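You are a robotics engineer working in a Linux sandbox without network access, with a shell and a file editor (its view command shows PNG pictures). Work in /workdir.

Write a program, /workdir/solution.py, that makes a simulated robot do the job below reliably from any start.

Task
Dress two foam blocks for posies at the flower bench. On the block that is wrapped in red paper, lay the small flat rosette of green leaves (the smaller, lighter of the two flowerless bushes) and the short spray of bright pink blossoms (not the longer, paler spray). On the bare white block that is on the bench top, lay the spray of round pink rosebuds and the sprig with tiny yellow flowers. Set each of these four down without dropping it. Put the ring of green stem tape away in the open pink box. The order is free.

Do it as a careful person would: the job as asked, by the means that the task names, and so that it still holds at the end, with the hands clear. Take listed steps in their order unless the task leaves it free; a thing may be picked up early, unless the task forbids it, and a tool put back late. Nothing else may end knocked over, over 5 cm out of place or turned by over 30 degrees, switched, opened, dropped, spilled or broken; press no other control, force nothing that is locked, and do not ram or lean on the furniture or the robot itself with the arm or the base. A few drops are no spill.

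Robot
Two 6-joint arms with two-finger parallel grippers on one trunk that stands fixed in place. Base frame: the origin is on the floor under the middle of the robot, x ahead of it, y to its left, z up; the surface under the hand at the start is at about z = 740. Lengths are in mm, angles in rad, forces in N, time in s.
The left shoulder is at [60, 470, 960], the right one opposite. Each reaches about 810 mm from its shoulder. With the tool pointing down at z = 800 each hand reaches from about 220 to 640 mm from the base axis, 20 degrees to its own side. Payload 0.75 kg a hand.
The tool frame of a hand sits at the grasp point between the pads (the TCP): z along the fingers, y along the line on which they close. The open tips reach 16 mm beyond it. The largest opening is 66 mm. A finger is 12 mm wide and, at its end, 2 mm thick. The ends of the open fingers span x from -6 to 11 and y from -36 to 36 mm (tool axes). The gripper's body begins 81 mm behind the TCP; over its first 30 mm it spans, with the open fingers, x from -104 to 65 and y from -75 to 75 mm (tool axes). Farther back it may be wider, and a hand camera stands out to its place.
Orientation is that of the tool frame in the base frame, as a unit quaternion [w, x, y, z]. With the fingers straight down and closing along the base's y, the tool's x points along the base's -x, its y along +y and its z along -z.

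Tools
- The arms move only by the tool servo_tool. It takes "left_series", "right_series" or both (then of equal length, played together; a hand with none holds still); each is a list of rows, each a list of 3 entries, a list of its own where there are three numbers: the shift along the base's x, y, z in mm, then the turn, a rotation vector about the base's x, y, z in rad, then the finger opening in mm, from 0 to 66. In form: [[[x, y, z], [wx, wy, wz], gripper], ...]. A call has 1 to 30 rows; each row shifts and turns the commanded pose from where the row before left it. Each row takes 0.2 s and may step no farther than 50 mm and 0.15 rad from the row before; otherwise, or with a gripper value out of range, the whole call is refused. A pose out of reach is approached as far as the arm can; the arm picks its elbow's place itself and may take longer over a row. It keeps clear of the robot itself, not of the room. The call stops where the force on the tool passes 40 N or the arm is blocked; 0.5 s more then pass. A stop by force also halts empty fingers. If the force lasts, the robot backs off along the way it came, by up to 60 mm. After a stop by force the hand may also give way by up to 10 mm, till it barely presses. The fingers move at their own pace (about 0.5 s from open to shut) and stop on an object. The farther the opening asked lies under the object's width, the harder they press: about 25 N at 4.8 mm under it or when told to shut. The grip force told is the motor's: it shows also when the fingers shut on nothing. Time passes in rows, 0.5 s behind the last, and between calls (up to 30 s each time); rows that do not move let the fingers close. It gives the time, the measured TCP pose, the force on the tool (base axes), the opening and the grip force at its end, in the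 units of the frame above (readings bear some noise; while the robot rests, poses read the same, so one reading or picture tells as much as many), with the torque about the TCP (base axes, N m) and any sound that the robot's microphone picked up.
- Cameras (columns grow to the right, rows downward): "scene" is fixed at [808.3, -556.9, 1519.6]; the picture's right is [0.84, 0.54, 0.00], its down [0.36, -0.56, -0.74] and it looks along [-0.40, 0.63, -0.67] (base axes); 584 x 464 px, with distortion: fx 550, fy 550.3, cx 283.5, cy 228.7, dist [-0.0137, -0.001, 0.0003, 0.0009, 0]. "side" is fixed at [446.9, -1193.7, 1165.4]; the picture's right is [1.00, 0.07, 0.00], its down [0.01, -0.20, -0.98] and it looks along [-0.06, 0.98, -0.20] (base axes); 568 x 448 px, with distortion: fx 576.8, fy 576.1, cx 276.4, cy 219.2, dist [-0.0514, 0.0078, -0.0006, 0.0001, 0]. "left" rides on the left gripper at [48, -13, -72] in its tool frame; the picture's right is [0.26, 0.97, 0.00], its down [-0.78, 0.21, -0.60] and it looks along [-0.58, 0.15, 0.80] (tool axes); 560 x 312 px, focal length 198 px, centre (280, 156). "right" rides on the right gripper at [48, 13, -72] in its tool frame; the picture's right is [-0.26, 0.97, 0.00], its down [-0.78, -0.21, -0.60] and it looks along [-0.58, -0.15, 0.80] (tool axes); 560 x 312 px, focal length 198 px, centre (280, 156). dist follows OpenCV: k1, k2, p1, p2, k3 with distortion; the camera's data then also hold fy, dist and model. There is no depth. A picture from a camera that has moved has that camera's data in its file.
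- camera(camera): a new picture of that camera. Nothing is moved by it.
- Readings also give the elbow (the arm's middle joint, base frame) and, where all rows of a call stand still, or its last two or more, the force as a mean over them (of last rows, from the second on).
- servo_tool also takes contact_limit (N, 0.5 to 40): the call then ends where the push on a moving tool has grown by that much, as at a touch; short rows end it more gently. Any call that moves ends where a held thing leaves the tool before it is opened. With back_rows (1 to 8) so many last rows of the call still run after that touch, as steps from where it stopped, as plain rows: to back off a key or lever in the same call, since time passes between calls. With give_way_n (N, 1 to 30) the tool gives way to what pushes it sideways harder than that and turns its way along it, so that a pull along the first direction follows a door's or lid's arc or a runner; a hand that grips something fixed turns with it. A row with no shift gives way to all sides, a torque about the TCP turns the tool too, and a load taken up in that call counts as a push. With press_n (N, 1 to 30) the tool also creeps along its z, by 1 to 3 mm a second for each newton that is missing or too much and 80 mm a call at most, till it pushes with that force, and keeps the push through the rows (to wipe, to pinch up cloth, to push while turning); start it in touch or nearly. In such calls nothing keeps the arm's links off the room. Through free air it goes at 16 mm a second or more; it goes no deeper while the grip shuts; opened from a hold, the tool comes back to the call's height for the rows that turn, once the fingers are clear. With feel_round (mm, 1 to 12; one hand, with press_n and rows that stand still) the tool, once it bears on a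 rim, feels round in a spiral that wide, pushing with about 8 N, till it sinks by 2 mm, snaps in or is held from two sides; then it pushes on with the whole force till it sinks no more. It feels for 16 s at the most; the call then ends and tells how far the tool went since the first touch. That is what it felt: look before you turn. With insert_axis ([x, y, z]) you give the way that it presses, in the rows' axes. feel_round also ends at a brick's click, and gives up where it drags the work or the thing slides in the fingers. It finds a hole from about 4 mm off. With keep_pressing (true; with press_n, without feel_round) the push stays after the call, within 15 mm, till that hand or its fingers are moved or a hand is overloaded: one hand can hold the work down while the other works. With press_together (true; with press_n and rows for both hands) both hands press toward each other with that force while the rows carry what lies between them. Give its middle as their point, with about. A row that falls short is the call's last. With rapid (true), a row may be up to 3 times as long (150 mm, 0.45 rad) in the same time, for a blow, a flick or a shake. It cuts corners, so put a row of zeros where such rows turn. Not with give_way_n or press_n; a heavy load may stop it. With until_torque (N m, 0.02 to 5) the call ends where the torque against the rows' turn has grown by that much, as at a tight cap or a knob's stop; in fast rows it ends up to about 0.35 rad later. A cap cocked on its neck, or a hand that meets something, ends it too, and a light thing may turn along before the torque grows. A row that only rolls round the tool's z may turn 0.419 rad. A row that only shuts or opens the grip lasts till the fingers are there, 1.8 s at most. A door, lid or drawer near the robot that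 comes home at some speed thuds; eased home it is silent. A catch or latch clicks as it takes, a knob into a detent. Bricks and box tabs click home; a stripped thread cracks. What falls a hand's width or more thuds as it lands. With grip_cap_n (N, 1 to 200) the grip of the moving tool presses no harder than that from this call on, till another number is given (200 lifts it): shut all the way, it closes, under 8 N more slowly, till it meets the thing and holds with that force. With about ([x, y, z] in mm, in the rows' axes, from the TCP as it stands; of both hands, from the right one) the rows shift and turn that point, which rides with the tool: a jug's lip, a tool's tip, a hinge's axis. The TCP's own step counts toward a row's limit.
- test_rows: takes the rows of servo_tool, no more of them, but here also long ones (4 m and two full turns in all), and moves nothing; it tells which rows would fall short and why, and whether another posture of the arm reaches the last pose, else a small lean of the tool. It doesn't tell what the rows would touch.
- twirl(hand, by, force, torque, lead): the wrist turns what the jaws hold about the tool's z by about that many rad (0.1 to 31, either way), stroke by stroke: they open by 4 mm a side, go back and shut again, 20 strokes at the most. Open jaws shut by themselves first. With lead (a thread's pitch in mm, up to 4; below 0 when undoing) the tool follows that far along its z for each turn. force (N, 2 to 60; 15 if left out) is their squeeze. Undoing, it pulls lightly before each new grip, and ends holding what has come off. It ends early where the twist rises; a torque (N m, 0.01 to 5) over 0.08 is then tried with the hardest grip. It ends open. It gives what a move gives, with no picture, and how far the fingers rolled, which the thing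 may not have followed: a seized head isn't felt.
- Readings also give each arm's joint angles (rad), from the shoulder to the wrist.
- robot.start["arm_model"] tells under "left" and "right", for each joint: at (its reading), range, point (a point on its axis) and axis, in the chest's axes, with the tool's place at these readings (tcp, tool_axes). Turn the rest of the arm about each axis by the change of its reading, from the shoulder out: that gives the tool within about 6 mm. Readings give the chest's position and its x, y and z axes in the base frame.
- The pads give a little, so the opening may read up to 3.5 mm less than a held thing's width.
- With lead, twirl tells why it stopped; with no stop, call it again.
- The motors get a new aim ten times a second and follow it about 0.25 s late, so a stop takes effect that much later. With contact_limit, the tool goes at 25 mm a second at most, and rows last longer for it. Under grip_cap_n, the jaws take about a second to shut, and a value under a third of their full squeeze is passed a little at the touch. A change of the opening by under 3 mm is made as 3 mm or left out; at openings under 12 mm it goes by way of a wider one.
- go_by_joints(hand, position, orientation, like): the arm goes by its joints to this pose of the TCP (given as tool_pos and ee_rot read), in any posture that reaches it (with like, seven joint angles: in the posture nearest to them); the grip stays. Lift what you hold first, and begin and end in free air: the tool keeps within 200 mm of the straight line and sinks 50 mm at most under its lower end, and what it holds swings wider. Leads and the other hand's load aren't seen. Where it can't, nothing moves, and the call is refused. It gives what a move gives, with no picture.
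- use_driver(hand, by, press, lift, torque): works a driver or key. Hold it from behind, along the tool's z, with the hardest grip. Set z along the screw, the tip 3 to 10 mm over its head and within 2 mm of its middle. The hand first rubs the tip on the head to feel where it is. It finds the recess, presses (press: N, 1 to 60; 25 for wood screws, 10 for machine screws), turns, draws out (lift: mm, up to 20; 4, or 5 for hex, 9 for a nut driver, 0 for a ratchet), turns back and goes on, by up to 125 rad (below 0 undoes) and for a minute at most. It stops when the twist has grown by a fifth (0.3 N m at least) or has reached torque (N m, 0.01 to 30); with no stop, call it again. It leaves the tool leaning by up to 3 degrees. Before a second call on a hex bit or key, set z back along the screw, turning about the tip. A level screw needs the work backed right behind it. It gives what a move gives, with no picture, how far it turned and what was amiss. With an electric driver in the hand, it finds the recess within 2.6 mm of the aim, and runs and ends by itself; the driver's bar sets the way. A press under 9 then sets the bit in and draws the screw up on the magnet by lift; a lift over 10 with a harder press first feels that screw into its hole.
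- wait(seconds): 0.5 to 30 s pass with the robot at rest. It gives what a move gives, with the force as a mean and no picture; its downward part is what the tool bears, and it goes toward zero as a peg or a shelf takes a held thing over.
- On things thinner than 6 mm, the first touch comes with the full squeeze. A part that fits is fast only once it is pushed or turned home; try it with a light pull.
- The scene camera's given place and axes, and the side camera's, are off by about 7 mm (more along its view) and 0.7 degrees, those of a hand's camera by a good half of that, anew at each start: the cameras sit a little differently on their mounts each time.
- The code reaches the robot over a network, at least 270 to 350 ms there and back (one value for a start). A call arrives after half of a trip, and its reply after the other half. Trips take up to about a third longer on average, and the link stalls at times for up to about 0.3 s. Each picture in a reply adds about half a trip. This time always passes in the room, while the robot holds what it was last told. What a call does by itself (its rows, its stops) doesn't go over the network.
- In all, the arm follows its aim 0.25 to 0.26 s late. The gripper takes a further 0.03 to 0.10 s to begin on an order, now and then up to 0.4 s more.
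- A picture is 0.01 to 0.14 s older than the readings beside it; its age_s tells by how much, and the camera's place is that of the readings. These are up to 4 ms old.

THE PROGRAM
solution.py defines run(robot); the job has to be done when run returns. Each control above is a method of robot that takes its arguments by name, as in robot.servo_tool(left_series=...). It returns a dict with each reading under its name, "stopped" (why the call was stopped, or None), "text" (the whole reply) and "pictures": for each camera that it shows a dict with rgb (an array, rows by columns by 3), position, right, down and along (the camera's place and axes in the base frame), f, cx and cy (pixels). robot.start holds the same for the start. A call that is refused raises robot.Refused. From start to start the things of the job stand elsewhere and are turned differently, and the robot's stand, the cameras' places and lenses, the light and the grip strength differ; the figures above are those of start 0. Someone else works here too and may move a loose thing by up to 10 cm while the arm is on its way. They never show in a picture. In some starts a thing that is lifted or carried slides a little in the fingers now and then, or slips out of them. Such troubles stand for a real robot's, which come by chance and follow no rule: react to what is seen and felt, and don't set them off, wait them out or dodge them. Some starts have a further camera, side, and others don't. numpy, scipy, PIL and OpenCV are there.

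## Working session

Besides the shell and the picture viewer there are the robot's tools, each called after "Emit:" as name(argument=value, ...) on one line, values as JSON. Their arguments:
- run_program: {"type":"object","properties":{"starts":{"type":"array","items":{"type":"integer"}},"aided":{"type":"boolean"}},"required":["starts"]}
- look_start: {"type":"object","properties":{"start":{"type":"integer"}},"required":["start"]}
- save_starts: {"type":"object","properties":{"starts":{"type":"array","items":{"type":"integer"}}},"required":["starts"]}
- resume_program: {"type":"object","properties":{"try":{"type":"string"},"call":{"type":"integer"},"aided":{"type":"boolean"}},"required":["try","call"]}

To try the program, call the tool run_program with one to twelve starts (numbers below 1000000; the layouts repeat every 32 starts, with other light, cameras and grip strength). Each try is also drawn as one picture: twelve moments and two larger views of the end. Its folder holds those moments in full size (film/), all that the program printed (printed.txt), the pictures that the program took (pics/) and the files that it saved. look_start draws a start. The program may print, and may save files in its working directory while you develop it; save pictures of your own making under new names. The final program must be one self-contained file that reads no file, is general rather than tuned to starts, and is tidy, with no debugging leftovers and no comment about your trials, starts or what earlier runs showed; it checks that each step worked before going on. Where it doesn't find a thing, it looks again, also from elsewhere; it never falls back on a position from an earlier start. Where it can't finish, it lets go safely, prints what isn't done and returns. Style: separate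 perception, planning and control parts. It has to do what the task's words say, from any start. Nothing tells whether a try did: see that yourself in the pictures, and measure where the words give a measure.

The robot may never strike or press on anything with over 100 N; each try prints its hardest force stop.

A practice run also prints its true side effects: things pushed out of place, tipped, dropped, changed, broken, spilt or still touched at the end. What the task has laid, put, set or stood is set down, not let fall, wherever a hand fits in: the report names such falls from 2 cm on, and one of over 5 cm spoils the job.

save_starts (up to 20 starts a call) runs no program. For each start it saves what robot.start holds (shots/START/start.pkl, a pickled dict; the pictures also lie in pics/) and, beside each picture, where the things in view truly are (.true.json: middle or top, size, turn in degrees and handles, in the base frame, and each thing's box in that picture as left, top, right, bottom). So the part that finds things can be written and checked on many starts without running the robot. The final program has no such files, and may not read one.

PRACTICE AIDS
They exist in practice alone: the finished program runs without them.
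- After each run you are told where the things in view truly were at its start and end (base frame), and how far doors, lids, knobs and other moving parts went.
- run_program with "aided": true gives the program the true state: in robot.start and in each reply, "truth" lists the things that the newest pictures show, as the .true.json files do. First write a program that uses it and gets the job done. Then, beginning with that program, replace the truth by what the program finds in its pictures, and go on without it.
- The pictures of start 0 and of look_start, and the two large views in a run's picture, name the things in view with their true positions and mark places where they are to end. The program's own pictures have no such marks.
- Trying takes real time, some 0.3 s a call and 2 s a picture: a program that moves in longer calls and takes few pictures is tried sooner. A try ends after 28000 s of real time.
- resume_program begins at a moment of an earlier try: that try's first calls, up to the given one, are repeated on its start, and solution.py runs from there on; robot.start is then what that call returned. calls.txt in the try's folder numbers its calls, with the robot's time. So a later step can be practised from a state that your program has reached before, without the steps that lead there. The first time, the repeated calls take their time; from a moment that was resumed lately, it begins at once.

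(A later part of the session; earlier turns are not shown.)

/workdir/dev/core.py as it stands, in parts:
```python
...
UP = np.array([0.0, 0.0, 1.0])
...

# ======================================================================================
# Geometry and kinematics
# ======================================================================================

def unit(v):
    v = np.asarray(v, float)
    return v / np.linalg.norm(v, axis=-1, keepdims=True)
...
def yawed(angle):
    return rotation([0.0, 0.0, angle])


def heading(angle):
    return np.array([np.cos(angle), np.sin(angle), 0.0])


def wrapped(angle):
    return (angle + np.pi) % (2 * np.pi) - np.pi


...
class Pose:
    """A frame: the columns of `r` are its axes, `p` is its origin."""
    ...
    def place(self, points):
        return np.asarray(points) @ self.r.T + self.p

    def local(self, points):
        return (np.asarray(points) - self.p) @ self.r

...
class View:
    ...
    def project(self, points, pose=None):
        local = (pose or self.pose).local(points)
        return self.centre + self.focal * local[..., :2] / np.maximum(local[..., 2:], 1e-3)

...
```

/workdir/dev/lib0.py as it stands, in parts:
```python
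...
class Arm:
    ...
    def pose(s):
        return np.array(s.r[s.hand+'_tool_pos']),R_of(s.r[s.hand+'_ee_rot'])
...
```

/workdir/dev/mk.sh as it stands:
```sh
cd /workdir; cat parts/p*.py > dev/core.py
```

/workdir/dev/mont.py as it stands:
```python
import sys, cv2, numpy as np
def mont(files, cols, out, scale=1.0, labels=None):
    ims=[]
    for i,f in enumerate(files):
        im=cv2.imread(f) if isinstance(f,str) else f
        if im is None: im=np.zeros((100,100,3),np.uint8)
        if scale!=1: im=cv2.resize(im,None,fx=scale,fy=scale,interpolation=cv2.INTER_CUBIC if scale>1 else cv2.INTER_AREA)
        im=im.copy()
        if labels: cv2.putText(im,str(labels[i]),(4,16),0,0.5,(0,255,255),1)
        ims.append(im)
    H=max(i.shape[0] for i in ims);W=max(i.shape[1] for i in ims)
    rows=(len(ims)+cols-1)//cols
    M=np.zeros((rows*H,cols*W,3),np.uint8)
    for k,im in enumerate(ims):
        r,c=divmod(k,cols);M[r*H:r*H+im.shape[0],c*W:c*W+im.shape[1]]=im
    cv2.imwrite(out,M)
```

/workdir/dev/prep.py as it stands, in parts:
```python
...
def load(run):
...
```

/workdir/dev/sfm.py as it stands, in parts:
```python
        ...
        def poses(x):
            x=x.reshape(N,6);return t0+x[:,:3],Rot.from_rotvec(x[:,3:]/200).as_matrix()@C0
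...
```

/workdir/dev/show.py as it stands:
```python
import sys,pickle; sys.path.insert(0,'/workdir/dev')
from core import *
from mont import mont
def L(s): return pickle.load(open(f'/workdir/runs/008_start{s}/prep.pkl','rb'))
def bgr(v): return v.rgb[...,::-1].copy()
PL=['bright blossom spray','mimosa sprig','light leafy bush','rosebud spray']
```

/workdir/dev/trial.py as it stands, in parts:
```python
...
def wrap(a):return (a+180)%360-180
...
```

View /workdir/view/m0.png

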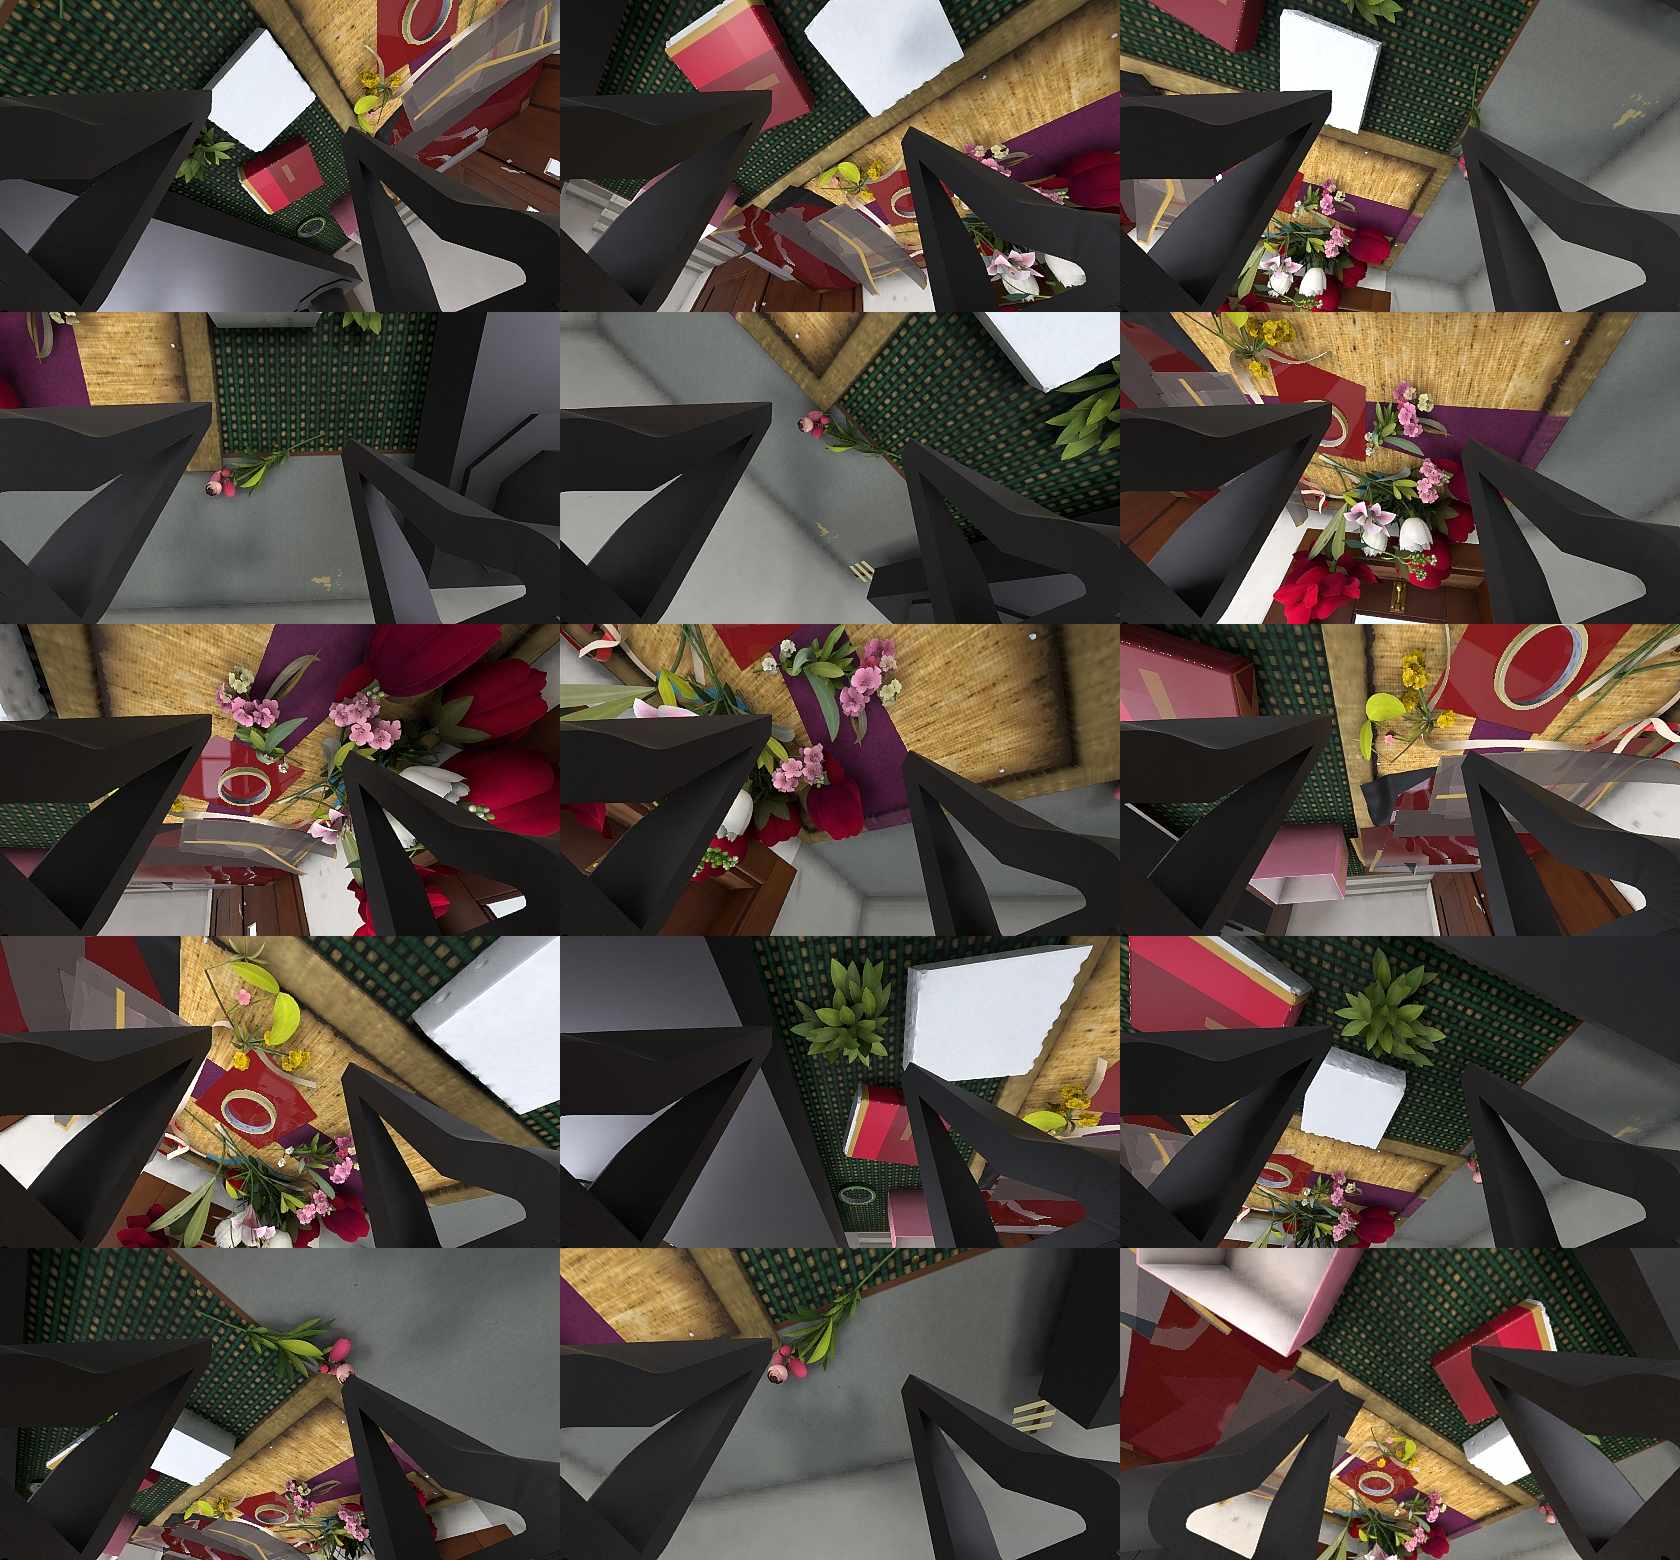

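```bash
cd /workdir; python -c "
import sys; sys.path.insert(0,'dev')
from show import *
rows=[]
def crop(v,c,h=75,o=150):
    p=v.project(np.array(c,float));d=v.pose.local(np.array(c,float))[2];r=h*v.focal/d
    M=np.array([[r*2/o,0,p[0]-r],[0,r*2/o,p[1]-r]])
    return cv2.warpAffine(bgr(v),M,(o,o),flags=cv2.WARP_INVERSE_MAP|cv2.INTER_CUBIC)
def best(V,c):
    def sc(v):
        p=v.project(np.array(c,float)+np.array([[40,0,0],[-40,0,0],[0,40,0],[0,-40,0],[0,0,0]])).astype(int)
        return sum(0<=x<560 and 0<=y<312 and v.clear[y,x] for x,y in p)-np.linalg.norm(v.pose.p-c)/300
    return max(V,key=sc)
for s in (0,1,2,3,4,6,7,9):
    D=L(s);T=D['truth']
    for n in PL: rows.append(crop(best(D[n],T[n]['centre']),T[n]['centre'],85,200))
    for n in ['foam block','wrapped foam block']: rows.append(crop(best(D['left'].views,T[n]['centre']),T[n]['centre'],100,200))
    for n in ['green stem tape','gift box']: rows.append(crop(best(D['right'].views,T[n]['centre']),T[n]['centre'],80 if n[1]=='r' else 130,200))
mont(rows,8,'view/m0.png')
"
```

```text
(no output)
```

View /workdir/view/m0.png

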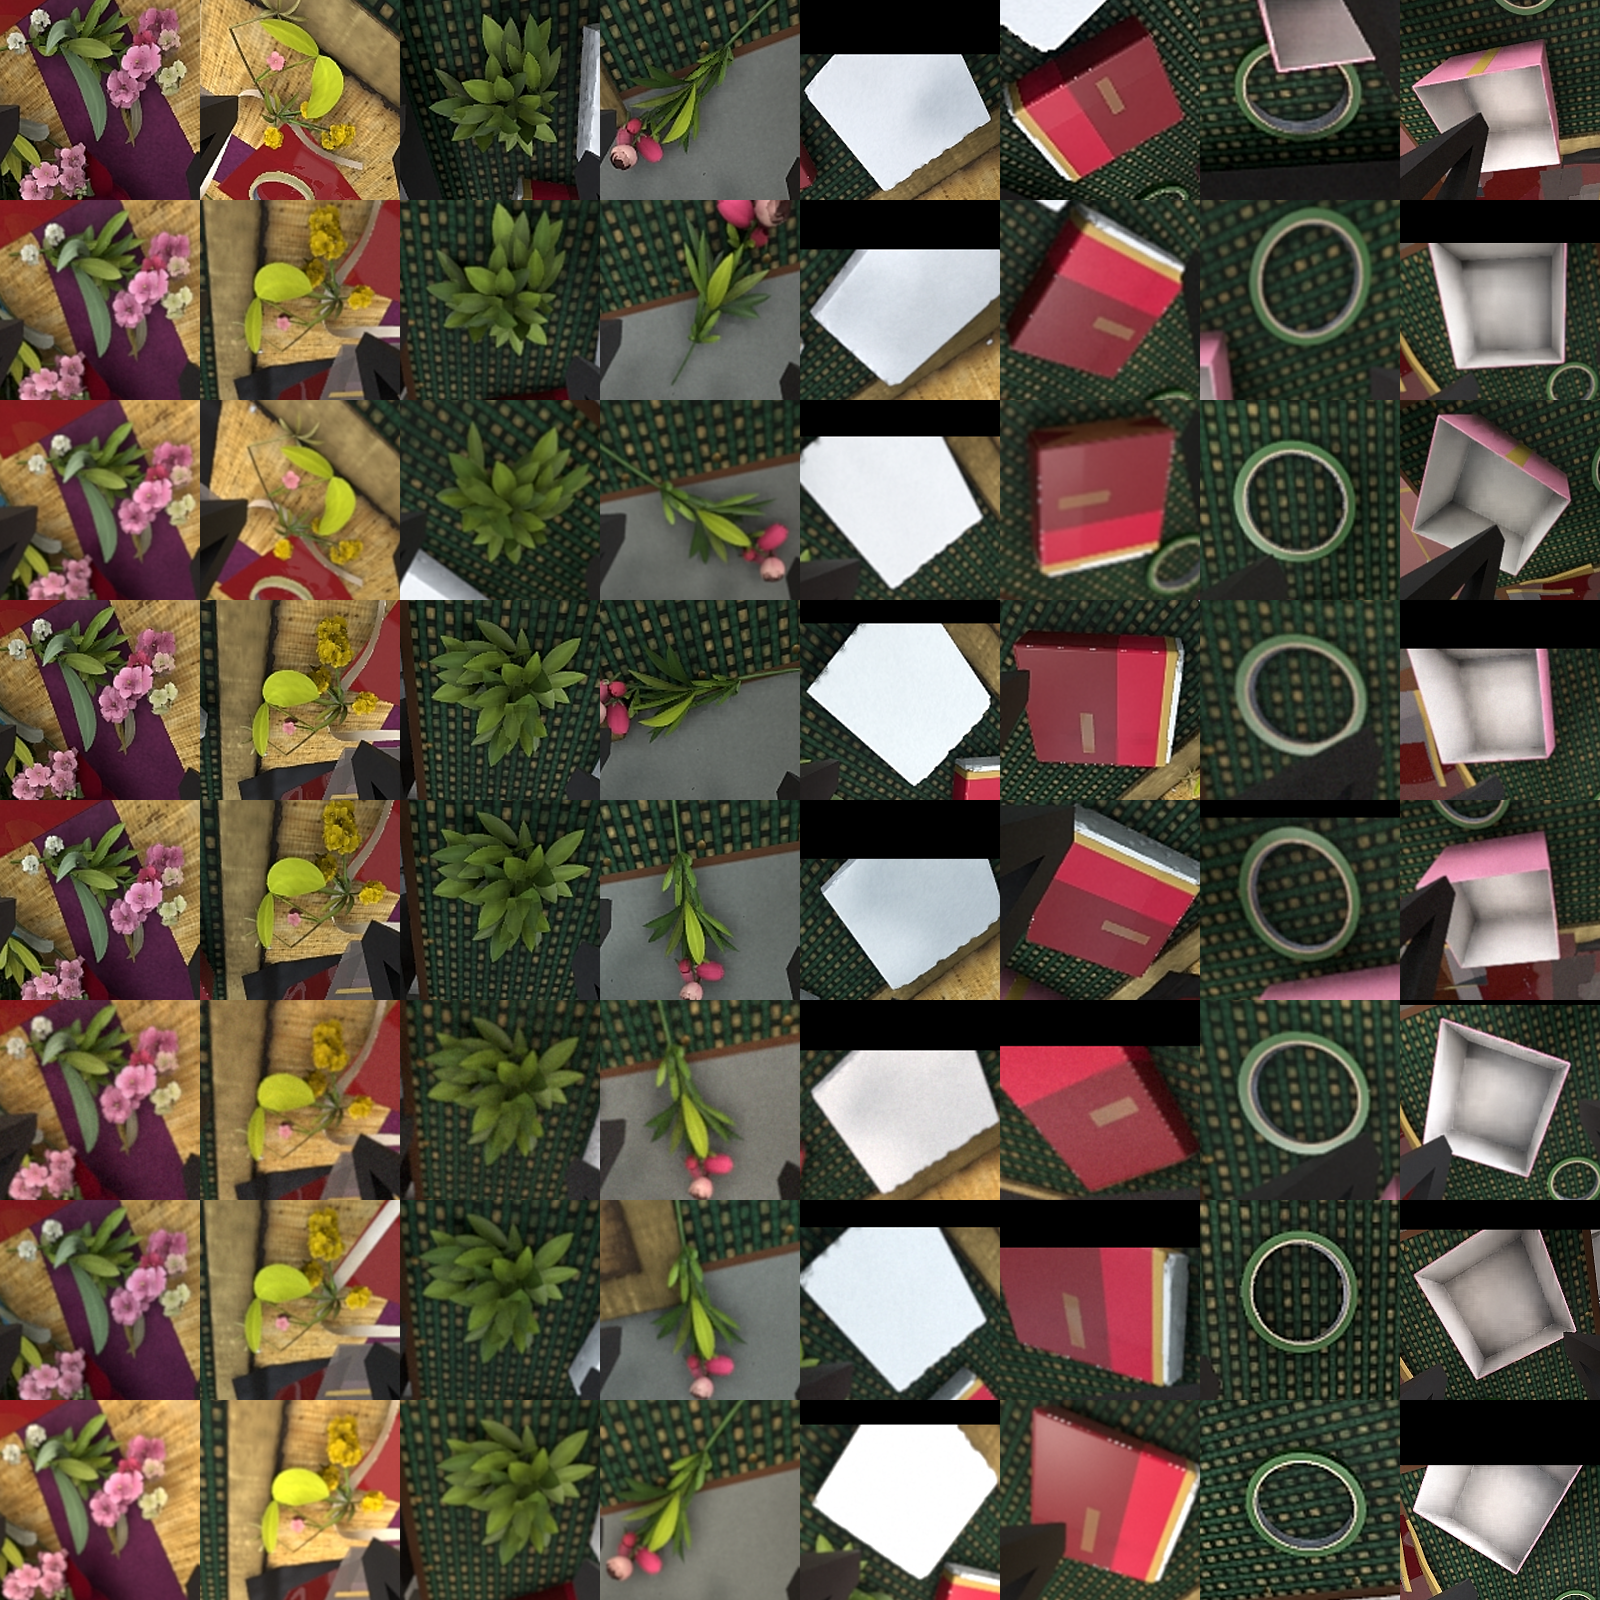

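```bash
cd /workdir; cat > dev/top.py <<'E'
import cv2,numpy as np
def top(P,col,c,hx,hy,s=4.0,height=False,zr=(740,800),dot=1):
    im=np.full((int(2*hy*s),int(2*hx*s),3),30,np.uint8)
    for k in range(int((c[0]-hx)//20+1)*20,int(c[0]+hx),20):
        x=min(int((k-c[0]+hx)*s),im.shape[1]-1);im[:,x]=70;cv2.putText(im,str(k),(x+1,10),0,.36,(255,255,255))
    for k in range(int((c[1]-hy)//20+1)*20,int(c[1]+hy),20):
        y=min(int((c[1]+hy-k)*s),im.shape[0]-1);im[y]=70;cv2.putText(im,str(k),(0,y),0,.36,(255,255,255))
    cc=cv2.applyColorMap(np.clip((P[:,2]-zr[0])/(zr[1]-zr[0])*255,0,255).astype(np.uint8)[:,None],cv2.COLORMAP_TURBO)[:,0] if height else np.clip(col[:,::-1]*1.2,0,255)
    for i in np.argsort(P[:,2]):
        x=int((P[i,0]-c[0]+hx)*s);y=int((c[1]+hy-P[i,1])*s)
        if x>=dot and y>=dot: im[y-dot:y+dot+1,x-dot:x+dot+1]=cc[i]
    if height:
        for j,z in enumerate(range(zr[0],zr[1]+1,10)):
            cv2.putText(im,str(z),(30+j*34,im.shape[0]-5),0,.45,[int(v) for v in cv2.applyColorMap(np.uint8([[(z-zr[0])/(zr[1]-zr[0])*255]]),cv2.COLORMAP_TURBO)[0,0]])
    return im
E
python -c "
import sys; sys.path.insert(0,'dev')
from show import *
from top import top
C=pickle.load(open('dev/clouds1.pkl','rb'))
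ims=[]
for h in(0,1):
  for n in PL:
    P,col,c=C[n];print(n,len(P),c)
    ims.append(top(P-[c[0],c[1],740],col,(0,0),84,88,2.7,h,(0,70)))
mont(ims,4,'view/m0.png')
import json
for t in L(1)['truth'].values():
    if t['name'] in PL+['foam block','wrapped foam block','gift box','green stem tape']: print(t)
"
```

```text
bright blossom spray 67146 [735. 269. 766.]
mimosa sprig 35756 [590.  68. 759.]
light leafy bush 24837 [287. 261. 766.]
rosebud spray 27715 [407. 479. 756.]
bright blossom spray 67146 [735. 269. 766.]
mimosa sprig 35756 [590.  68. 759.]
light leafy bush 24837 [287. 261. 766.]
rosebud spray 27715 [407. 479. 756.]
{'name': 'light leafy bush', 'centre': [287.0, 261.0, 766.0], 'size': [113.0, 130.0, 53.0], 'yaw': -178.0, 'tilt': 2, 'foot_top_z': [736.0, 795.0]}
{'name': 'wrapped foam block', 'centre': [356.0, 84.0, 761.0], 'size': [129.0, 144.0, 41.0], 'yaw': 103.0, 'tilt': 0, 'foot_top_z': [740.0, 781.0]}
{'name': 'rosebud spray', 'centre': [407.0, 479.0, 756.0], 'size': [155.0, 118.0, 100.0], 'yaw': 11.0, 'tilt': 26, 'foot_top_z': [681.0, 831.0]}
{'name': 'foam block', 'centre': [445.0, 262.0, 763.0], 'size': [120.0, 133.0, 46.0], 'yaw': 9.0, 'tilt': 0, 'foot_top_z': [740.0, 786.0]}
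{'name': 'mimosa sprig', 'centre': [590.0, 68.0, 759.0], 'size': [112.0, 118.0, 81.0], 'yaw': -91.0, 'tilt': 33, 'foot_top_z': [688.0, 831.0]}
{'name': 'bright blossom spray', 'centre': [735.0, 269.0, 766.0], 'size': [151.0, 144.0, 87.0], 'yaw': -90.0, 'tilt': 9, 'foot_top_z': [707.0, 826.0]}
{'name': 'green stem tape', 'centre': [282.0, -152.0, 746.0], 'size': [92.0, 92.0, 12.0], 'yaw': 166.0, 'tilt': 0, 'foot_top_z': [740.0, 752.0]}
{'name': 'gift box', 'centre': [335.0, -311.0, 788.0], 'size': [131.0, 131.0, 97.0], 'yaw': -108.0, 'tilt': 0, 'foot_top_z': [740.0, 837.0]}
```

View /workdir/view/m0.png

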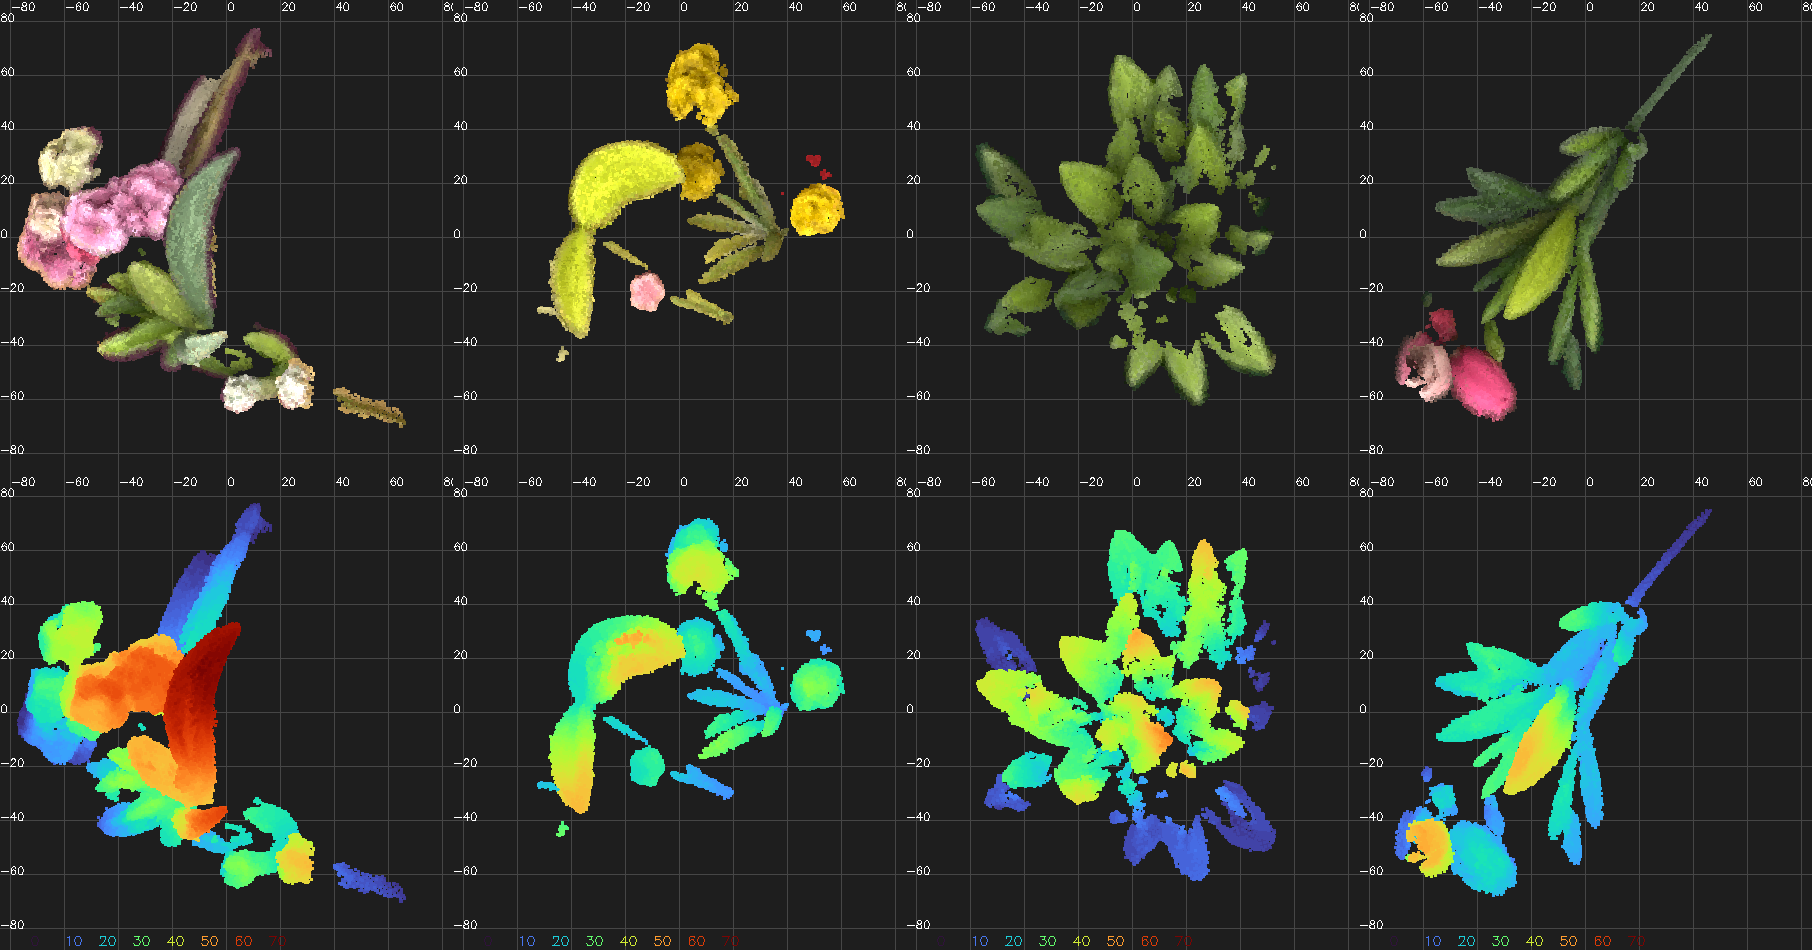

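```bash
cd /workdir; cat > dev/colstat.py <<'E'
import sys; sys.path.insert(0,'dev')
from show import *
NOM={'rosebud spray':11,'light leafy bush':-178,'mimosa sprig':-91,'bright blossom spray':-90}
def hsv(v):
    h=cv2.cvtColor(cv2.GaussianBlur(v.rgb,(0,0),0.7).astype(np.float32)/255,cv2.COLOR_RGB2HSV);return h
def samp(V,P):
    o=[]
    for v in V:
        p=v.project(P).round().astype(int);k=(p[:,0]>=0)&(p[:,0]<560)&(p[:,1]>=0)&(p[:,1]<312)&(np.linalg.norm(P-v.pose.p,axis=1)<380);p=p[k];p=p[v.clear[p[:,1],p[:,0]]]
        o.append(hsv(v)[p[:,1],p[:,0]])
    return np.vstack(o)
rng=np.random.default_rng(0)
def disc(c,r,n=200):
    a=rng.uniform(0,7,n);q=r*np.sqrt(rng.uniform(0,1,n));return np.array(c,float)+np.c_[q*np.cos(a),q*np.sin(a),0*a]
parts={'rosette':('light leafy bush',(0,0,35),35),'rb pink':('rosebud spray',(-36,-54,22),6),'rb pale':('rosebud spray',(-58,-50,40),4),'rb lime':('rosebud spray',(-18,-12,40),4),'rb leaf':('rosebud spray',(-25,8,22),8),
'mi lime':('mimosa sprig',(-22,22,38),7),'mi yel':('mimosa sprig',(7,56,35),6),'bl pink':('bright blossom spray',(-40,10,48),10),'bl leaf':('bright blossom spray',(-28,-28,35),9),'bl tall':('bright blossom spray',(-13,-5,60),5),
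'white':('foam block',(0,0,46),50),'red':('wrapped foam block',(0,0,41),45)}
S={}
for s in(0,1,2,3,4,6,7,9):
    D=L(s);T=D['truth']
    for k,(n,c,r) in parts.items():
        t=T[n];P=disc(c,r)@yawed(np.radians(t['yaw']-NOM.get(n,0))).T+[t['centre'][0],t['centre'][1],740]
        S.setdefault(k,[]).append(samp(D.get(n) or D['left'].views,P))
    m=np.array(T['mimosa sprig']['centre'])-[590,68,759]
    for k,c,r,h in(('wood',(620,340,740),40,'left'),('rim',(533,330,748),10,'left'),('purple',(720,380,740),10,'left'),('mat',(250,440,740),25,'left'),('grey',(300,560,740),20,'left')):
        S.setdefault(k,[]).append(samp(D[h].views+D['bright blossom spray'],disc(c+m,r)))
    a=np.arange(100)*.0628;c=T['green stem tape']['centre']
    for k,r in(('ring43',43),('ring38',38)):
        S.setdefault(k,[]).append(samp(D['right'].views,np.c_[c[0]+r*np.cos(a),c[1]+r*np.sin(a),752+0*a]))
for k,Ls in S.items():
    A=np.vstack(Ls);h=(A[:,0]+70)%360-70
    f=lambda x,m=1:'/'.join(f'{q*m:.0f}' for q in np.percentile(x,[3,15,50,85,97]))
    print(f'{k:8s} H',f(h),' S',f(A[:,1],100),' V',f(A[:,2],100),' medH',[int(np.median((a[:,0]+70)%360-70)) for a in Ls if len(a)])
E
python dev/colstat.py
```

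```text
rosette  H 71/74/78/84/92  S 36/53/63/70/77  V 13/20/31/40/48  medH [78, 78, 76, 79, 80, 73, 79, 73]
rb pink  H -18/-17/-15/31/72  S 10/40/64/66/68  V 20/35/66/80/92  medH [-17, -16, -1, -3, -16, -14, -16, 32]
rb pale  H -9/2/9/12/16  S 23/25/30/40/57  V 24/40/69/83/98  medH [8, 11, 5, 1, 8, 9, 11, 8]
rb lime  H 64/66/70/76/87  S 58/66/72/76/82  V 14/36/58/71/75  medH [69, 69, 68, 78, 70, 64, 71, 68]
rb leaf  H 66/72/93/101/142  S 6/26/48/62/72  V 13/18/25/31/49  medH [90, 94, 93, 109, 97, 69, 95, 74]
mi lime  H 39/60/63/65/66  S 61/75/78/80/81  V 50/70/76/82/100  medH [63, 63, 62, 64, 66, 60, 64, 60]
mi yel   H 37/40/47/49/51  S 50/63/88/94/98  V 38/49/62/73/81  medH [38, 47, 47, 47, 50, 44, 48, 44]
bl pink  H -36/-28/-23/-12/46  S 27/32/39/53/61  V 13/27/62/84/97  medH [-24, -24, -22, -23, -27, -17, -25, -14]
bl leaf  H -27/46/71/78/83  S 29/46/54/68/77  V 15/24/36/54/69  medH [68, 73, 72, 72, 78, 63, 72, 66]
bl tall  H -31/-13/95/103/105  S 19/25/27/42/55  V 20/28/47/53/89  medH [100, 98, 86, -3, 102, 35, 103, -16]
white    H 0/12/203/214/218  S 0/2/5/7/9  V 82/88/96/100/100  medH [214, 214, 213, 201, 203, 9, 204, 0]
red      H -11/-9/-6/-1/20  S 39/47/55/69/73  V 50/53/60/79/89  medH [-5, -6, -4, -7, -8, -4, -6, -2]
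wood     H 34/36/38/40/41  S 45/50/55/59/62  V 53/63/71/78/86  medH [37, 38, 37, 39, 40, 35, 39, 36]
rim      H 36/38/40/43/45  S 38/46/48/52/54  V 30/36/42/49/55  medH [39, 39, 39, 41, 42, 37, 41, 38]
purple   H -42/-40/-39/-31/29  S 50/56/58/60/61  V 27/29/31/36/65  medH [-38, -36, -36, -39, -40, -32, -39, -28]
mat      H 54/72/116/140/143  S 28/32/39/46/50  V 10/14/19/25/33  medH [120, 124, 120, 115, 125, 108, 110, 91]
grey     H -16/-7/120/137/140  S 3/4/5/52/66  V 31/42/44/45/69  medH [120, -11, 137, 38, 120, 52]
ring43   H 40/66/103/116/141  S 7/17/30/39/49  V 14/20/42/58/66  medH [96, 106, 104, 86, 96, 98, 105, 110]
ring38   H 30/47/89/128/212  S 4/13/23/34/39  V 11/17/42/57/68  medH [98, 107, 78, 82, 37, 98, 96, 96]
```

```bash
cd /workdir; cat > parts/p3_colours.py <<'E'
# ======================================================================================
# Perception: colours, and fitting a known shape to what the views show
# ======================================================================================

COLOURS = {     # ranges of hue (degrees), saturation and brightness
    "leaf": ((58, 102), (0.47, 2), (0.14, 2)),
    "sage": ((78, 128), (0.15, 0.46), (0.33, 0.8)),
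    "lime": ((55, 78), (0.58, 2), (0.48, 2)),
    "yellow": ((39, 56), (0.72, 2), (0.36, 2)),
    "pink": ((-42, -9), (0.22, 0.6), (0.46, 2)),
    "rose": ((-26, -8), (0.5, 2), (0.4, 2)),
    "blush": ((-8, 22), (0.17, 0.42), (0.48, 2)),
    "red": ((-16, 8), (0.36, 2), (0.36, 2)),
    "cream": ((22, 62), (0.12, 0.4), (0.42, 2)),
    "white": ((-999, 999), (-1, 0.16), (0.66, 2)),
    "pale": ((-999, 999), (-1, 0.15), (0.25, 2)),
}
SOFTNESS = (8.0, 0.12, 0.1)
CHANCE = 0.25       # the agreement that speaks neither for nor against a pose


def colour_map(view, colour, blur):
    """Evidence of a colour ("-red": of any other) per pixel; zero where nothing is seen."""
    if "hsv" not in view.maps:
        hsv = cv2.cvtColor(cv2.GaussianBlur(view.rgb.astype(np.float32) / 255, (0, 0), 0.6),
                           cv2.COLOR_RGB2HSV)
        hsv[..., 0] = (hsv[..., 0] + 90) % 360 - 90
        view.maps["hsv"] = hsv
    if (colour, blur) not in view.maps:
        match = 1.0
        for values, (low, high), soft in zip(cv2.split(view.maps["hsv"]),
                                             COLOURS[colour.lstrip("-")], SOFTNESS):
            match = match * np.clip(np.minimum(values - low, high - values) / soft + 0.5, 0, 1)
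        evidence = -match if colour.startswith("-") else match - CHANCE
        view.maps[colour, blur] = cv2.GaussianBlur(evidence * view.clear, (0, 0), blur)
    return view.maps[colour, blur]


def sample(image, pixels):
    return cv2.remap(image, pixels.astype(np.float32), None, cv2.INTER_LINEAR)


def agreement(shape, view, places, turns, blur):
    """How well the shape matches a view at each of many poses."""
    turns = (view.pose.r.T @ turns).astype(np.float32)
    places = view.pose.local(places).astype(np.float32)
    total = 0.0
    for colour, points, weight in shape.marks:
        local = points @ turns.transpose(0, 2, 1) + places[:, None]
        pixels = local[..., :2] * (view.focal / np.maximum(local[..., 2:], 1.0)) + view.centre
        total = total + weight * sample(colour_map(view, colour, blur), pixels).sum(1)
    return total


def seen_share(shape, view, pose):
    """The share of the shape that lies in the clear part of a view."""
    clear = view.clear.astype(np.float32)
    return sum(weight * sample(clear, view.project(pose.place(points))[None]).sum()
               for colour, points, weight in shape.marks if not colour.startswith("-"))


def likeness(shape, views, pose):
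    """From 0 to 1: how much of the visible part of the shape has the right colours."""
    seen = sum(seen_share(shape, view, pose) for view in views)
    total = sum(agreement(shape, view, pose.p[None], pose.r[None], 0.7)[0] for view in views)
    return total / max(seen, 0.3) + CHANCE


def sweep(shape, views, area, level, attitudes, turn_step=15, count=6, cell=5.0):
    """The most likely poses of a shape that lies at `level` within area = (corner, corner)."""
    rim = int(shape.radius / cell) + 2
    xs, ys = (np.arange(low - rim * cell, high + rim * cell, cell) for low, high in zip(*area))
    ground = np.stack(np.meshgrid(xs, ys, [0.0], indexing="ij"), -1)[:, :, 0]
    layers = {}

    def layer(colour, storey):
        if (colour, storey) not in layers:
            spots = ground + UP * (level + 7 * storey)
            layers[colour, storey] = sum(sample(colour_map(view, colour, 1.6), view.project(spots))
                                         for view in views)
        return layers[colour, storey]

    width, depth = len(xs) - 2 * rim, len(ys) - 2 * rim
    found = []
    for attitude in attitudes:
        lift = -(shape.points @ attitude[2]).min()
        for yaw in np.radians(np.arange(0, 360 / shape.symmetry, turn_step)):
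            turn = yawed(yaw) @ attitude
            score = np.zeros((width, depth), np.float32)
            for colour, points, weight in shape.marks:
                cells = np.rint((points @ turn.T + UP * lift) / [cell, cell, 7]).astype(int)
                part = np.zeros_like(score)
                for i, j, storey in (cells + [rim, rim, 0]).tolist():
                    part += layer(colour, storey)[i:i + width, j:j + depth]
                score += weight * part
            i, j = np.unravel_index(score.argmax(), score.shape)
            found.append((score[i, j], Pose([xs[rim + i], ys[rim + j], level + lift], turn)))
    best = []
    for _, pose in sorted(found, key=lambda entry: -entry[0]):
        if len(best) < count and all(shape.distance(pose, other) > 15 for other in best):
            best.append(pose)
    return best


def refine(shape, views, pose, spread, pivot=None, stiffness=0.004):
    """The best pose near a given one, and its score.

    `spread` tells how far it may be off: x, y, z in mm, then turns about them in degrees.
    """
    pivot = pose.place(shape.middle) if pivot is None else pivot
    scale = np.r_[spread[:3], np.radians(spread[3:])]
    random = np.random.default_rng(0)
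    mean, root = np.zeros(6), np.eye(6)

    def poses_at(steps):
        turns = Rotation.from_rotvec(steps[:, 3:] * scale[3:]).as_matrix()
        return pivot + steps[:, :3] * scale[:3] + turns @ (pose.p - pivot), turns @ pose.r

    def scores_at(steps, blur):
        total = sum(agreement(shape, view, *poses_at(steps), blur) for view in views)
        return total - stiffness * (steps ** 2).sum(1)

    for blur in [1.6] * 5 + [0.7] * 9:
        steps = mean + random.standard_normal((160, 6)) @ root.T
        elite = steps[np.argsort(-scores_at(steps, blur))[:24]] - mean
        root = np.linalg.cholesky(0.7 * elite.T @ elite / len(elite) + 0.3 * root @ root.T)
        mean = mean + elite.mean(0)
    places, turns = poses_at(mean[None])
    return Pose(places[0], turns[0]), scores_at(mean[None], 0.7)[0]


E
cat > dev/mkshapes.py <<'E'
import sys; sys.path.insert(0,'/workdir/dev')
import pickle,numpy as np,cv2,textwrap
from scipy.cluster.vq import kmeans2
from scipy.spatial import cKDTree
src=open('/workdir/parts/p3_colours.py').read();exec(src[:src.index('def colour_map')])
C=pickle.load(open('/workdir/dev/clouds1.pkl','rb'))
def member(col,names):
    h=cv2.cvtColor((col[None]/255).astype(np.float32),cv2.COLOR_RGB2HSV)[0];h[:,0]=(h[:,0]+90)%360-90
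    return np.array([np.prod([np.clip(np.minimum(h[:,k]-lo,hi-h[:,k])/SOFTNESS[k]+.5,0,1) for k,(lo,hi) in enumerate(COLOURS[n])],0) for n in names]).T
def line(*P,step=8):
    P=np.array(P,float);o=[]
    for a,b in zip(P,P[1:]):
        n=max(1,round(np.linalg.norm(b-a)/step));o+=[a+(b-a)*k/n for k in range(n)]
    return o+[P[-1]]
SPEC={'ROSETTE':('light leafy bush',['leaf'],190,[]),
'ROSEBUDS':('rosebud spray',['lime','leaf','rose','blush'],110,[]),
'MIMOSA':('mimosa sprig',['lime','yellow','blush'],95,[]),
'BLOSSOMS':('bright blossom spray',['leaf','sage','pink','cream'],170,[])}
try: exec(open('/workdir/dev/extra.py').read())
except FileNotFoundError: EXTRA={}
out=''
for N,(n,names,K,_) in SPEC.items():
    P,col,c=C[n];P=P-[c[0],c[1],740];M=member(col,names)
    _,i=np.unique(np.floor(P/1.2).astype(int),axis=0,return_index=True);P=P[i];M=M[i]
    cen,lab=kmeans2(P,K,iter=30,minit='++',seed=1);G={}
    for k in range(K):
        m=M[lab==k]
        if len(m)<0.25*len(P)/K:continue
        sc=m.mean(0)+np.array([.15 if x=='lime' else 0 for x in names])*(m.mean(0)>.3);G.setdefault(names[sc.argmax()] if sc.max()>.42 else 'plain',[]).append(cen[k])
    for key,pts in EXTRA.get(N,{}).items():
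        if key=='drop':
            for g in G:G[g]=[p for p in G[g] if not pts(g,p)]
            continue
        T=cKDTree(np.vstack([v for v in G.values() if len(v)]));G.setdefault(key,[]).extend([p for p in pts if T.query(p)[0]>4])
    print(N,{k:len(v) for k,v in G.items()})
    out+=f'{N}_POINTS = {{\n'
    for key in names+['plain']:
        if not len(G.get(key,[])):continue
        pts=sorted(np.rint(G[key]).astype(int).tolist())
        t=textwrap.wrap(' '.join(','.join(map(str,p)) for p in pts),90,break_on_hyphens=False)
        out+=f'    "{key}": """\n'+'\n'.join('        '+l for l in t)+'""",\n'
    out+='}\n'
open('/workdir/parts/p4a_points.py','w').write('''# ======================================================================================
# The things: what they look like and where they can be held
# ======================================================================================

# Points (x,y,z in mm) spread over each plant as it lies on a flat top, by colour.
'''+out+'\n\n')
E
python dev/mkshapes.py; wc parts/p4a_points.py
cat > parts/p4b_shapes.py <<'E'
class Shape:
    """A rigid thing, as points in its own frame; z is up when it lies in its usual way."""

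    def __init__(self, name, groups, weights, symmetry=1):
        self.name, self.symmetry = name, symmetry
        self.points = np.vstack([p for colour, p in groups.items() if not colour.startswith("-")])
        self.marks = [(colour, np.float32(groups[colour]), weight / len(groups[colour]))
                      for colour, weight in weights.items()]
        self.middle = self.points.mean(0)
        self.radius = max(np.linalg.norm(p, axis=1).max() for p in groups.values())

    def distance(self, pose, other):
        """How far the shape's points move, on average, from one pose to another."""
        twins = [Pose(other.p, other.r @ yawed(2 * np.pi * k / self.symmetry))
                 for k in range(self.symmetry)]
        return min(np.linalg.norm(pose.place(self.points) - twin.place(self.points), axis=1).mean()
                   for twin in twins)


def plant(name, table, weights):
    groups = {colour: np.array([point.split(",") for point in text.split()], float)
              for colour, text in table.items()}
    return Shape(name, groups, weights)


def circle(radius, z, count=36):
    return np.array([heading(a) * radius + UP * z for a in np.arange(count) * 2 * np.pi / count])


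def rectangle(half_x, half_y, z, count=8):
    corners = np.array([[half_x, half_y, z], [-half_x, half_y, z],
                        [-half_x, -half_y, z], [half_x, -half_y, z]], float)
    return np.vstack([np.linspace(a, b, count, endpoint=False)
                      for a, b in zip(corners, np.roll(corners, -1, 0))])


ROSETTE = plant("leaf rosette", ROSETTE_POINTS, {"leaf": 1.0})
ROSEBUDS = plant("rosebud spray", ROSEBUDS_POINTS,
                 {"leaf": 0.4, "lime": 0.15, "rose": 0.3, "blush": 0.15})
MIMOSA = plant("yellow sprig", MIMOSA_POINTS, {"lime": 0.5, "yellow": 0.45, "blush": 0.05})
BLOSSOMS = plant("blossom spray", BLOSSOMS_POINTS,
                 {"pink": 0.45, "leaf": 0.28, "sage": 0.17, "cream": 0.1})


E
sh dev/mk.sh
cat > dev/t2.py <<'E'
import sys,time; sys.path.insert(0,'/workdir/dev')
from show import *
NOM={'rosebud spray':11,'light leafy bush':-178,'mimosa sprig':-91,'bright blossom spray':-90}
SH=dict(zip(PL,[BLOSSOMS,MIMOSA,ROSETTE,ROSEBUDS]))
FL=np.array([4,4,3,5,5,7.])
for n in PL:
  sh=SH[n];print(n)
  for s in(0,1,2,3,4,6,7,9):
    D=L(s);t=D['truth'][n];o=f'{s} '
    for V in(D['left'].views,D[n]):
        t0=time.time();c=sweep(sh,V,((200,-100),(850,700)),740,[np.eye(3)]);t1=time.time()
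        R=sorted([refine(sh,V,p,FL) for p in c[:4]],key=lambda r:-r[1]);p=R[0][0]
        alt=[r for r in R if sh.distance(r[0],p)>12]
        e=p.p-[*t['centre'][:2],740];o+=f"| e {e[0]:4.0f}{e[1]:4.0f}{e[2]:4.0f} y{np.degrees(wrapped(p.yaw-np.radians(t['yaw']-NOM[n]))):5.0f} t{np.degrees(np.arccos(p.r[2,2])):3.0f} L{likeness(sh,V,p):.2f} s{R[0][1]:.2f} alt{alt[0][1] if alt else 0:.2f} {t1-t0:.1f}+{time.time()-t1:.1f}s "
    print(o,t['tilt'])
E
python dev/t2.py
```

```text
ROSETTE {'plain': 18, 'leaf': 167}
ROSEBUDS {'plain': 38, 'rose': 16, 'leaf': 48, 'blush': 5, 'lime': 2}
MIMOSA {'lime': 37, 'plain': 20, 'yellow': 33, 'blush': 2}
BLOSSOMS {'plain': 36, 'cream': 25, 'pink': 49, 'sage': 23, 'leaf': 36}
 100  638 6579 parts/p4a_points.py
bright blossom spray
0 | e    1 -12  -2 y   -1 t  2 L0.74 s1.06 alt0.59 0.4+0.5s | e   -1 -14  -4 y   -1 t  1 L0.82 s1.14 alt0.35 0.2+0.2s  9
1 | e   -1   4  -3 y    2 t  4 L0.78 s1.52 alt0.56 0.4+0.5s | e   -0  -1  -0 y   -0 t  1 L0.85 s1.20 alt0.28 0.2+0.2s  9
2 | e   -2  12  -5 y    4 t  6 L0.76 s1.40 alt0.58 0.4+0.5s | e    1   8  -7 y    0 t  1 L0.86 s1.22 alt0.33 0.2+0.2s  9
3 | e    7  -6  -4 y    1 t  4 L0.76 s1.87 alt0.54 0.4+0.5s | e    9  -9  -2 y   -0 t  1 L0.82 s1.14 alt0.24 0.2+0.2s  9
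4 | e    7   6  -5 y    1 t  4 L0.76 s1.55 alt0.53 0.4+0.5s | e    8   4  -5 y    0 t  1 L0.82 s1.14 alt0.28 0.2+0.2s  9
6 | e    8  -7  -7 y    0 t  5 L0.75 s1.63 alt0.63 0.4+0.5s | e    5 -10   2 y   -1 t  1 L0.82 s1.12 alt0.26 0.1+0.1s  9
7 | e    1  -1  -4 y    2 t  3 L0.79 s1.78 alt0.59 0.4+0.5s | e   -0  -4  -1 y   -0 t  1 L0.84 s1.18 alt0.26 0.2+0.2s  9
9 | e   16  -7  -8 y    0 t  7 L0.73 s1.79 alt0.64 0.3+0.3s | e   18  -9  -7 y   -1 t  2 L0.82 s1.15 alt0.31 0.1+0.1s  9
mimosa sprig
0 | e   -1 -14  -6 y    1 t  3 L0.87 s1.57 alt0.69 0.2+0.3s | e   -1 -11  -4 y   -0 t  3 L0.93 s1.32 alt0.27 0.1+0.1s  34
1 | e    2  -4  -7 y   -0 t  1 L0.89 s1.56 alt0.50 0.2+0.2s | e    2  -2  -3 y   -0 t  3 L0.92 s1.30 alt0.28 0.1+0.1s  33
2 | e    6   4  -6 y    1 t  1 L0.88 s1.66 alt0.48 0.2+0.2s | e    5   5  -7 y    0 t  2 L0.93 s1.34 alt0.24 0.1+0.1s  33
3 | e    8 -11  -5 y   -0 t  2 L0.92 s1.36 alt0.00 0.2+0.2s | e    9  -8  -5 y    0 t  3 L0.91 s1.29 alt0.27 0.1+0.1s  33
4 | e   12   0  -6 y    0 t  1 L0.89 s1.50 alt0.84 0.2+0.2s | e   11   3  -4 y    0 t  2 L0.89 s1.25 alt0.23 0.1+0.1s  33
6 | e    5 -12  -6 y   -2 t  1 L0.85 s1.39 alt0.48 0.2+0.2s | e    4  -9  -1 y   -1 t  3 L0.90 s1.24 alt0.26 0.1+0.1s  33
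7 | e    3  -7  -7 y    0 t  2 L0.91 s1.49 alt0.48 0.2+0.2s | e    2  -4  -4 y    0 t  1 L0.91 s1.28 alt0.29 0.1+0.1s  33
9 | e   17 -10  -9 y   -1 t  1 L0.88 s1.42 alt0.00 0.2+0.2s | e   17  -7  -7 y   -1 t  2 L0.92 s1.32 alt0.24 0.1+0.1s  33
light leafy bush
0 | e  575 -26  -4 y   86 t 21 L0.65 s0.73 alt0.70 0.2+0.5s | e   -2  -7  -6 y   -2 t  5 L0.84 s1.18 alt0.90 0.1+0.2s  2
1 | e   -1   1  -9 y    0 t  3 L0.85 s1.43 alt1.31 0.2+0.3s | e   -2   1  -7 y    0 t  3 L0.89 s1.27 alt1.06 0.1+0.1s  2
2 | e    1   7  -6 y    0 t  1 L0.91 s1.43 alt1.28 0.1+0.3s | e    2   5  -6 y   -0 t  3 L0.96 s1.41 alt1.14 0.1+0.1s  2
3 | e    9  -0  -5 y   -1 t  1 L0.90 s1.60 alt1.38 0.2+0.4s | e   10  -0  -5 y   -1 t  2 L0.93 s1.37 alt1.05 0.1+0.1s  2
4 | e   12   6  -5 y    1 t  3 L0.87 s1.23 alt1.10 0.1+0.3s | e   11   4  -6 y   -1 t  2 L0.94 s1.37 alt1.06 0.1+0.1s  2
6 | e    6  -2  -5 y    0 t  5 L0.94 s1.91 alt1.78 0.1+0.3s | e    7   1  -5 y   -2 t  2 L0.97 s1.43 alt1.17 0.1+0.1s  2
7 | e    4   3  -5 y    1 t  4 L0.90 s1.61 alt1.47 0.1+0.3s | e    3   2  -6 y   -1 t  2 L0.95 s1.39 alt1.10 0.1+0.1s  2
9 | e   17  -1  -7 y   -1 t  1 L0.93 s1.15 alt1.08 0.1+0.3s | e   18  -1  -6 y   -2 t  3 L0.96 s1.42 alt1.19 0.1+0.1s  2
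rosebud spray
0 | e    4  -1  -3 y   -4 t 11 L0.76 s1.04 alt0.42 0.2+0.3s | e    3  -2   0 y   -3 t  8 L0.92 s1.29 alt0.30 0.1+0.1s  34
1 | e   -0  -3  -3 y    1 t  5 L0.88 s1.75 alt0.55 0.2+0.2s | e   -2  -2  -4 y    0 t  1 L0.91 s1.32 alt0.29 0.1+0.1s  26
2 | e   -9   6  -4 y    1 t  4 L0.85 s1.79 alt0.56 0.2+0.2s | e  -10   4  -3 y    0 t  3 L0.89 s1.14 alt0.23 0.1+0.1s  26
3 | e   12   4  -5 y   -3 t  8 L0.68 s0.94 alt0.64 0.2+0.2s | e    9   1   3 y   -2 t  7 L0.87 s1.21 alt0.25 0.1+0.1s  31
4 | e    0   6  -1 y   -0 t  2 L0.79 s1.62 alt0.64 0.2+0.2s | e    2   7  -6 y    1 t  2 L0.91 s1.30 alt0.29 0.1+0.1s  26
6 | e    1   2  -4 y   -1 t  2 L0.79 s1.24 alt0.67 0.2+0.2s | e    2  -0  -3 y   -0 t  2 L0.90 s1.29 alt0.30 0.1+0.1s  26
7 | e   -3   3  -2 y   -0 t  3 L0.84 s1.18 alt0.67 0.2+0.2s | e   -4   2  -2 y    1 t  2 L0.91 s1.31 alt0.29 0.1+0.1s  28
9 | e   16   1  -3 y   -0 t  4 L0.83 s1.49 alt0.53 0.2+0.2s | e   14   3  -1 y   -1 t  3 L0.93 s1.35 alt0.36 0.1+0.1s  26
```

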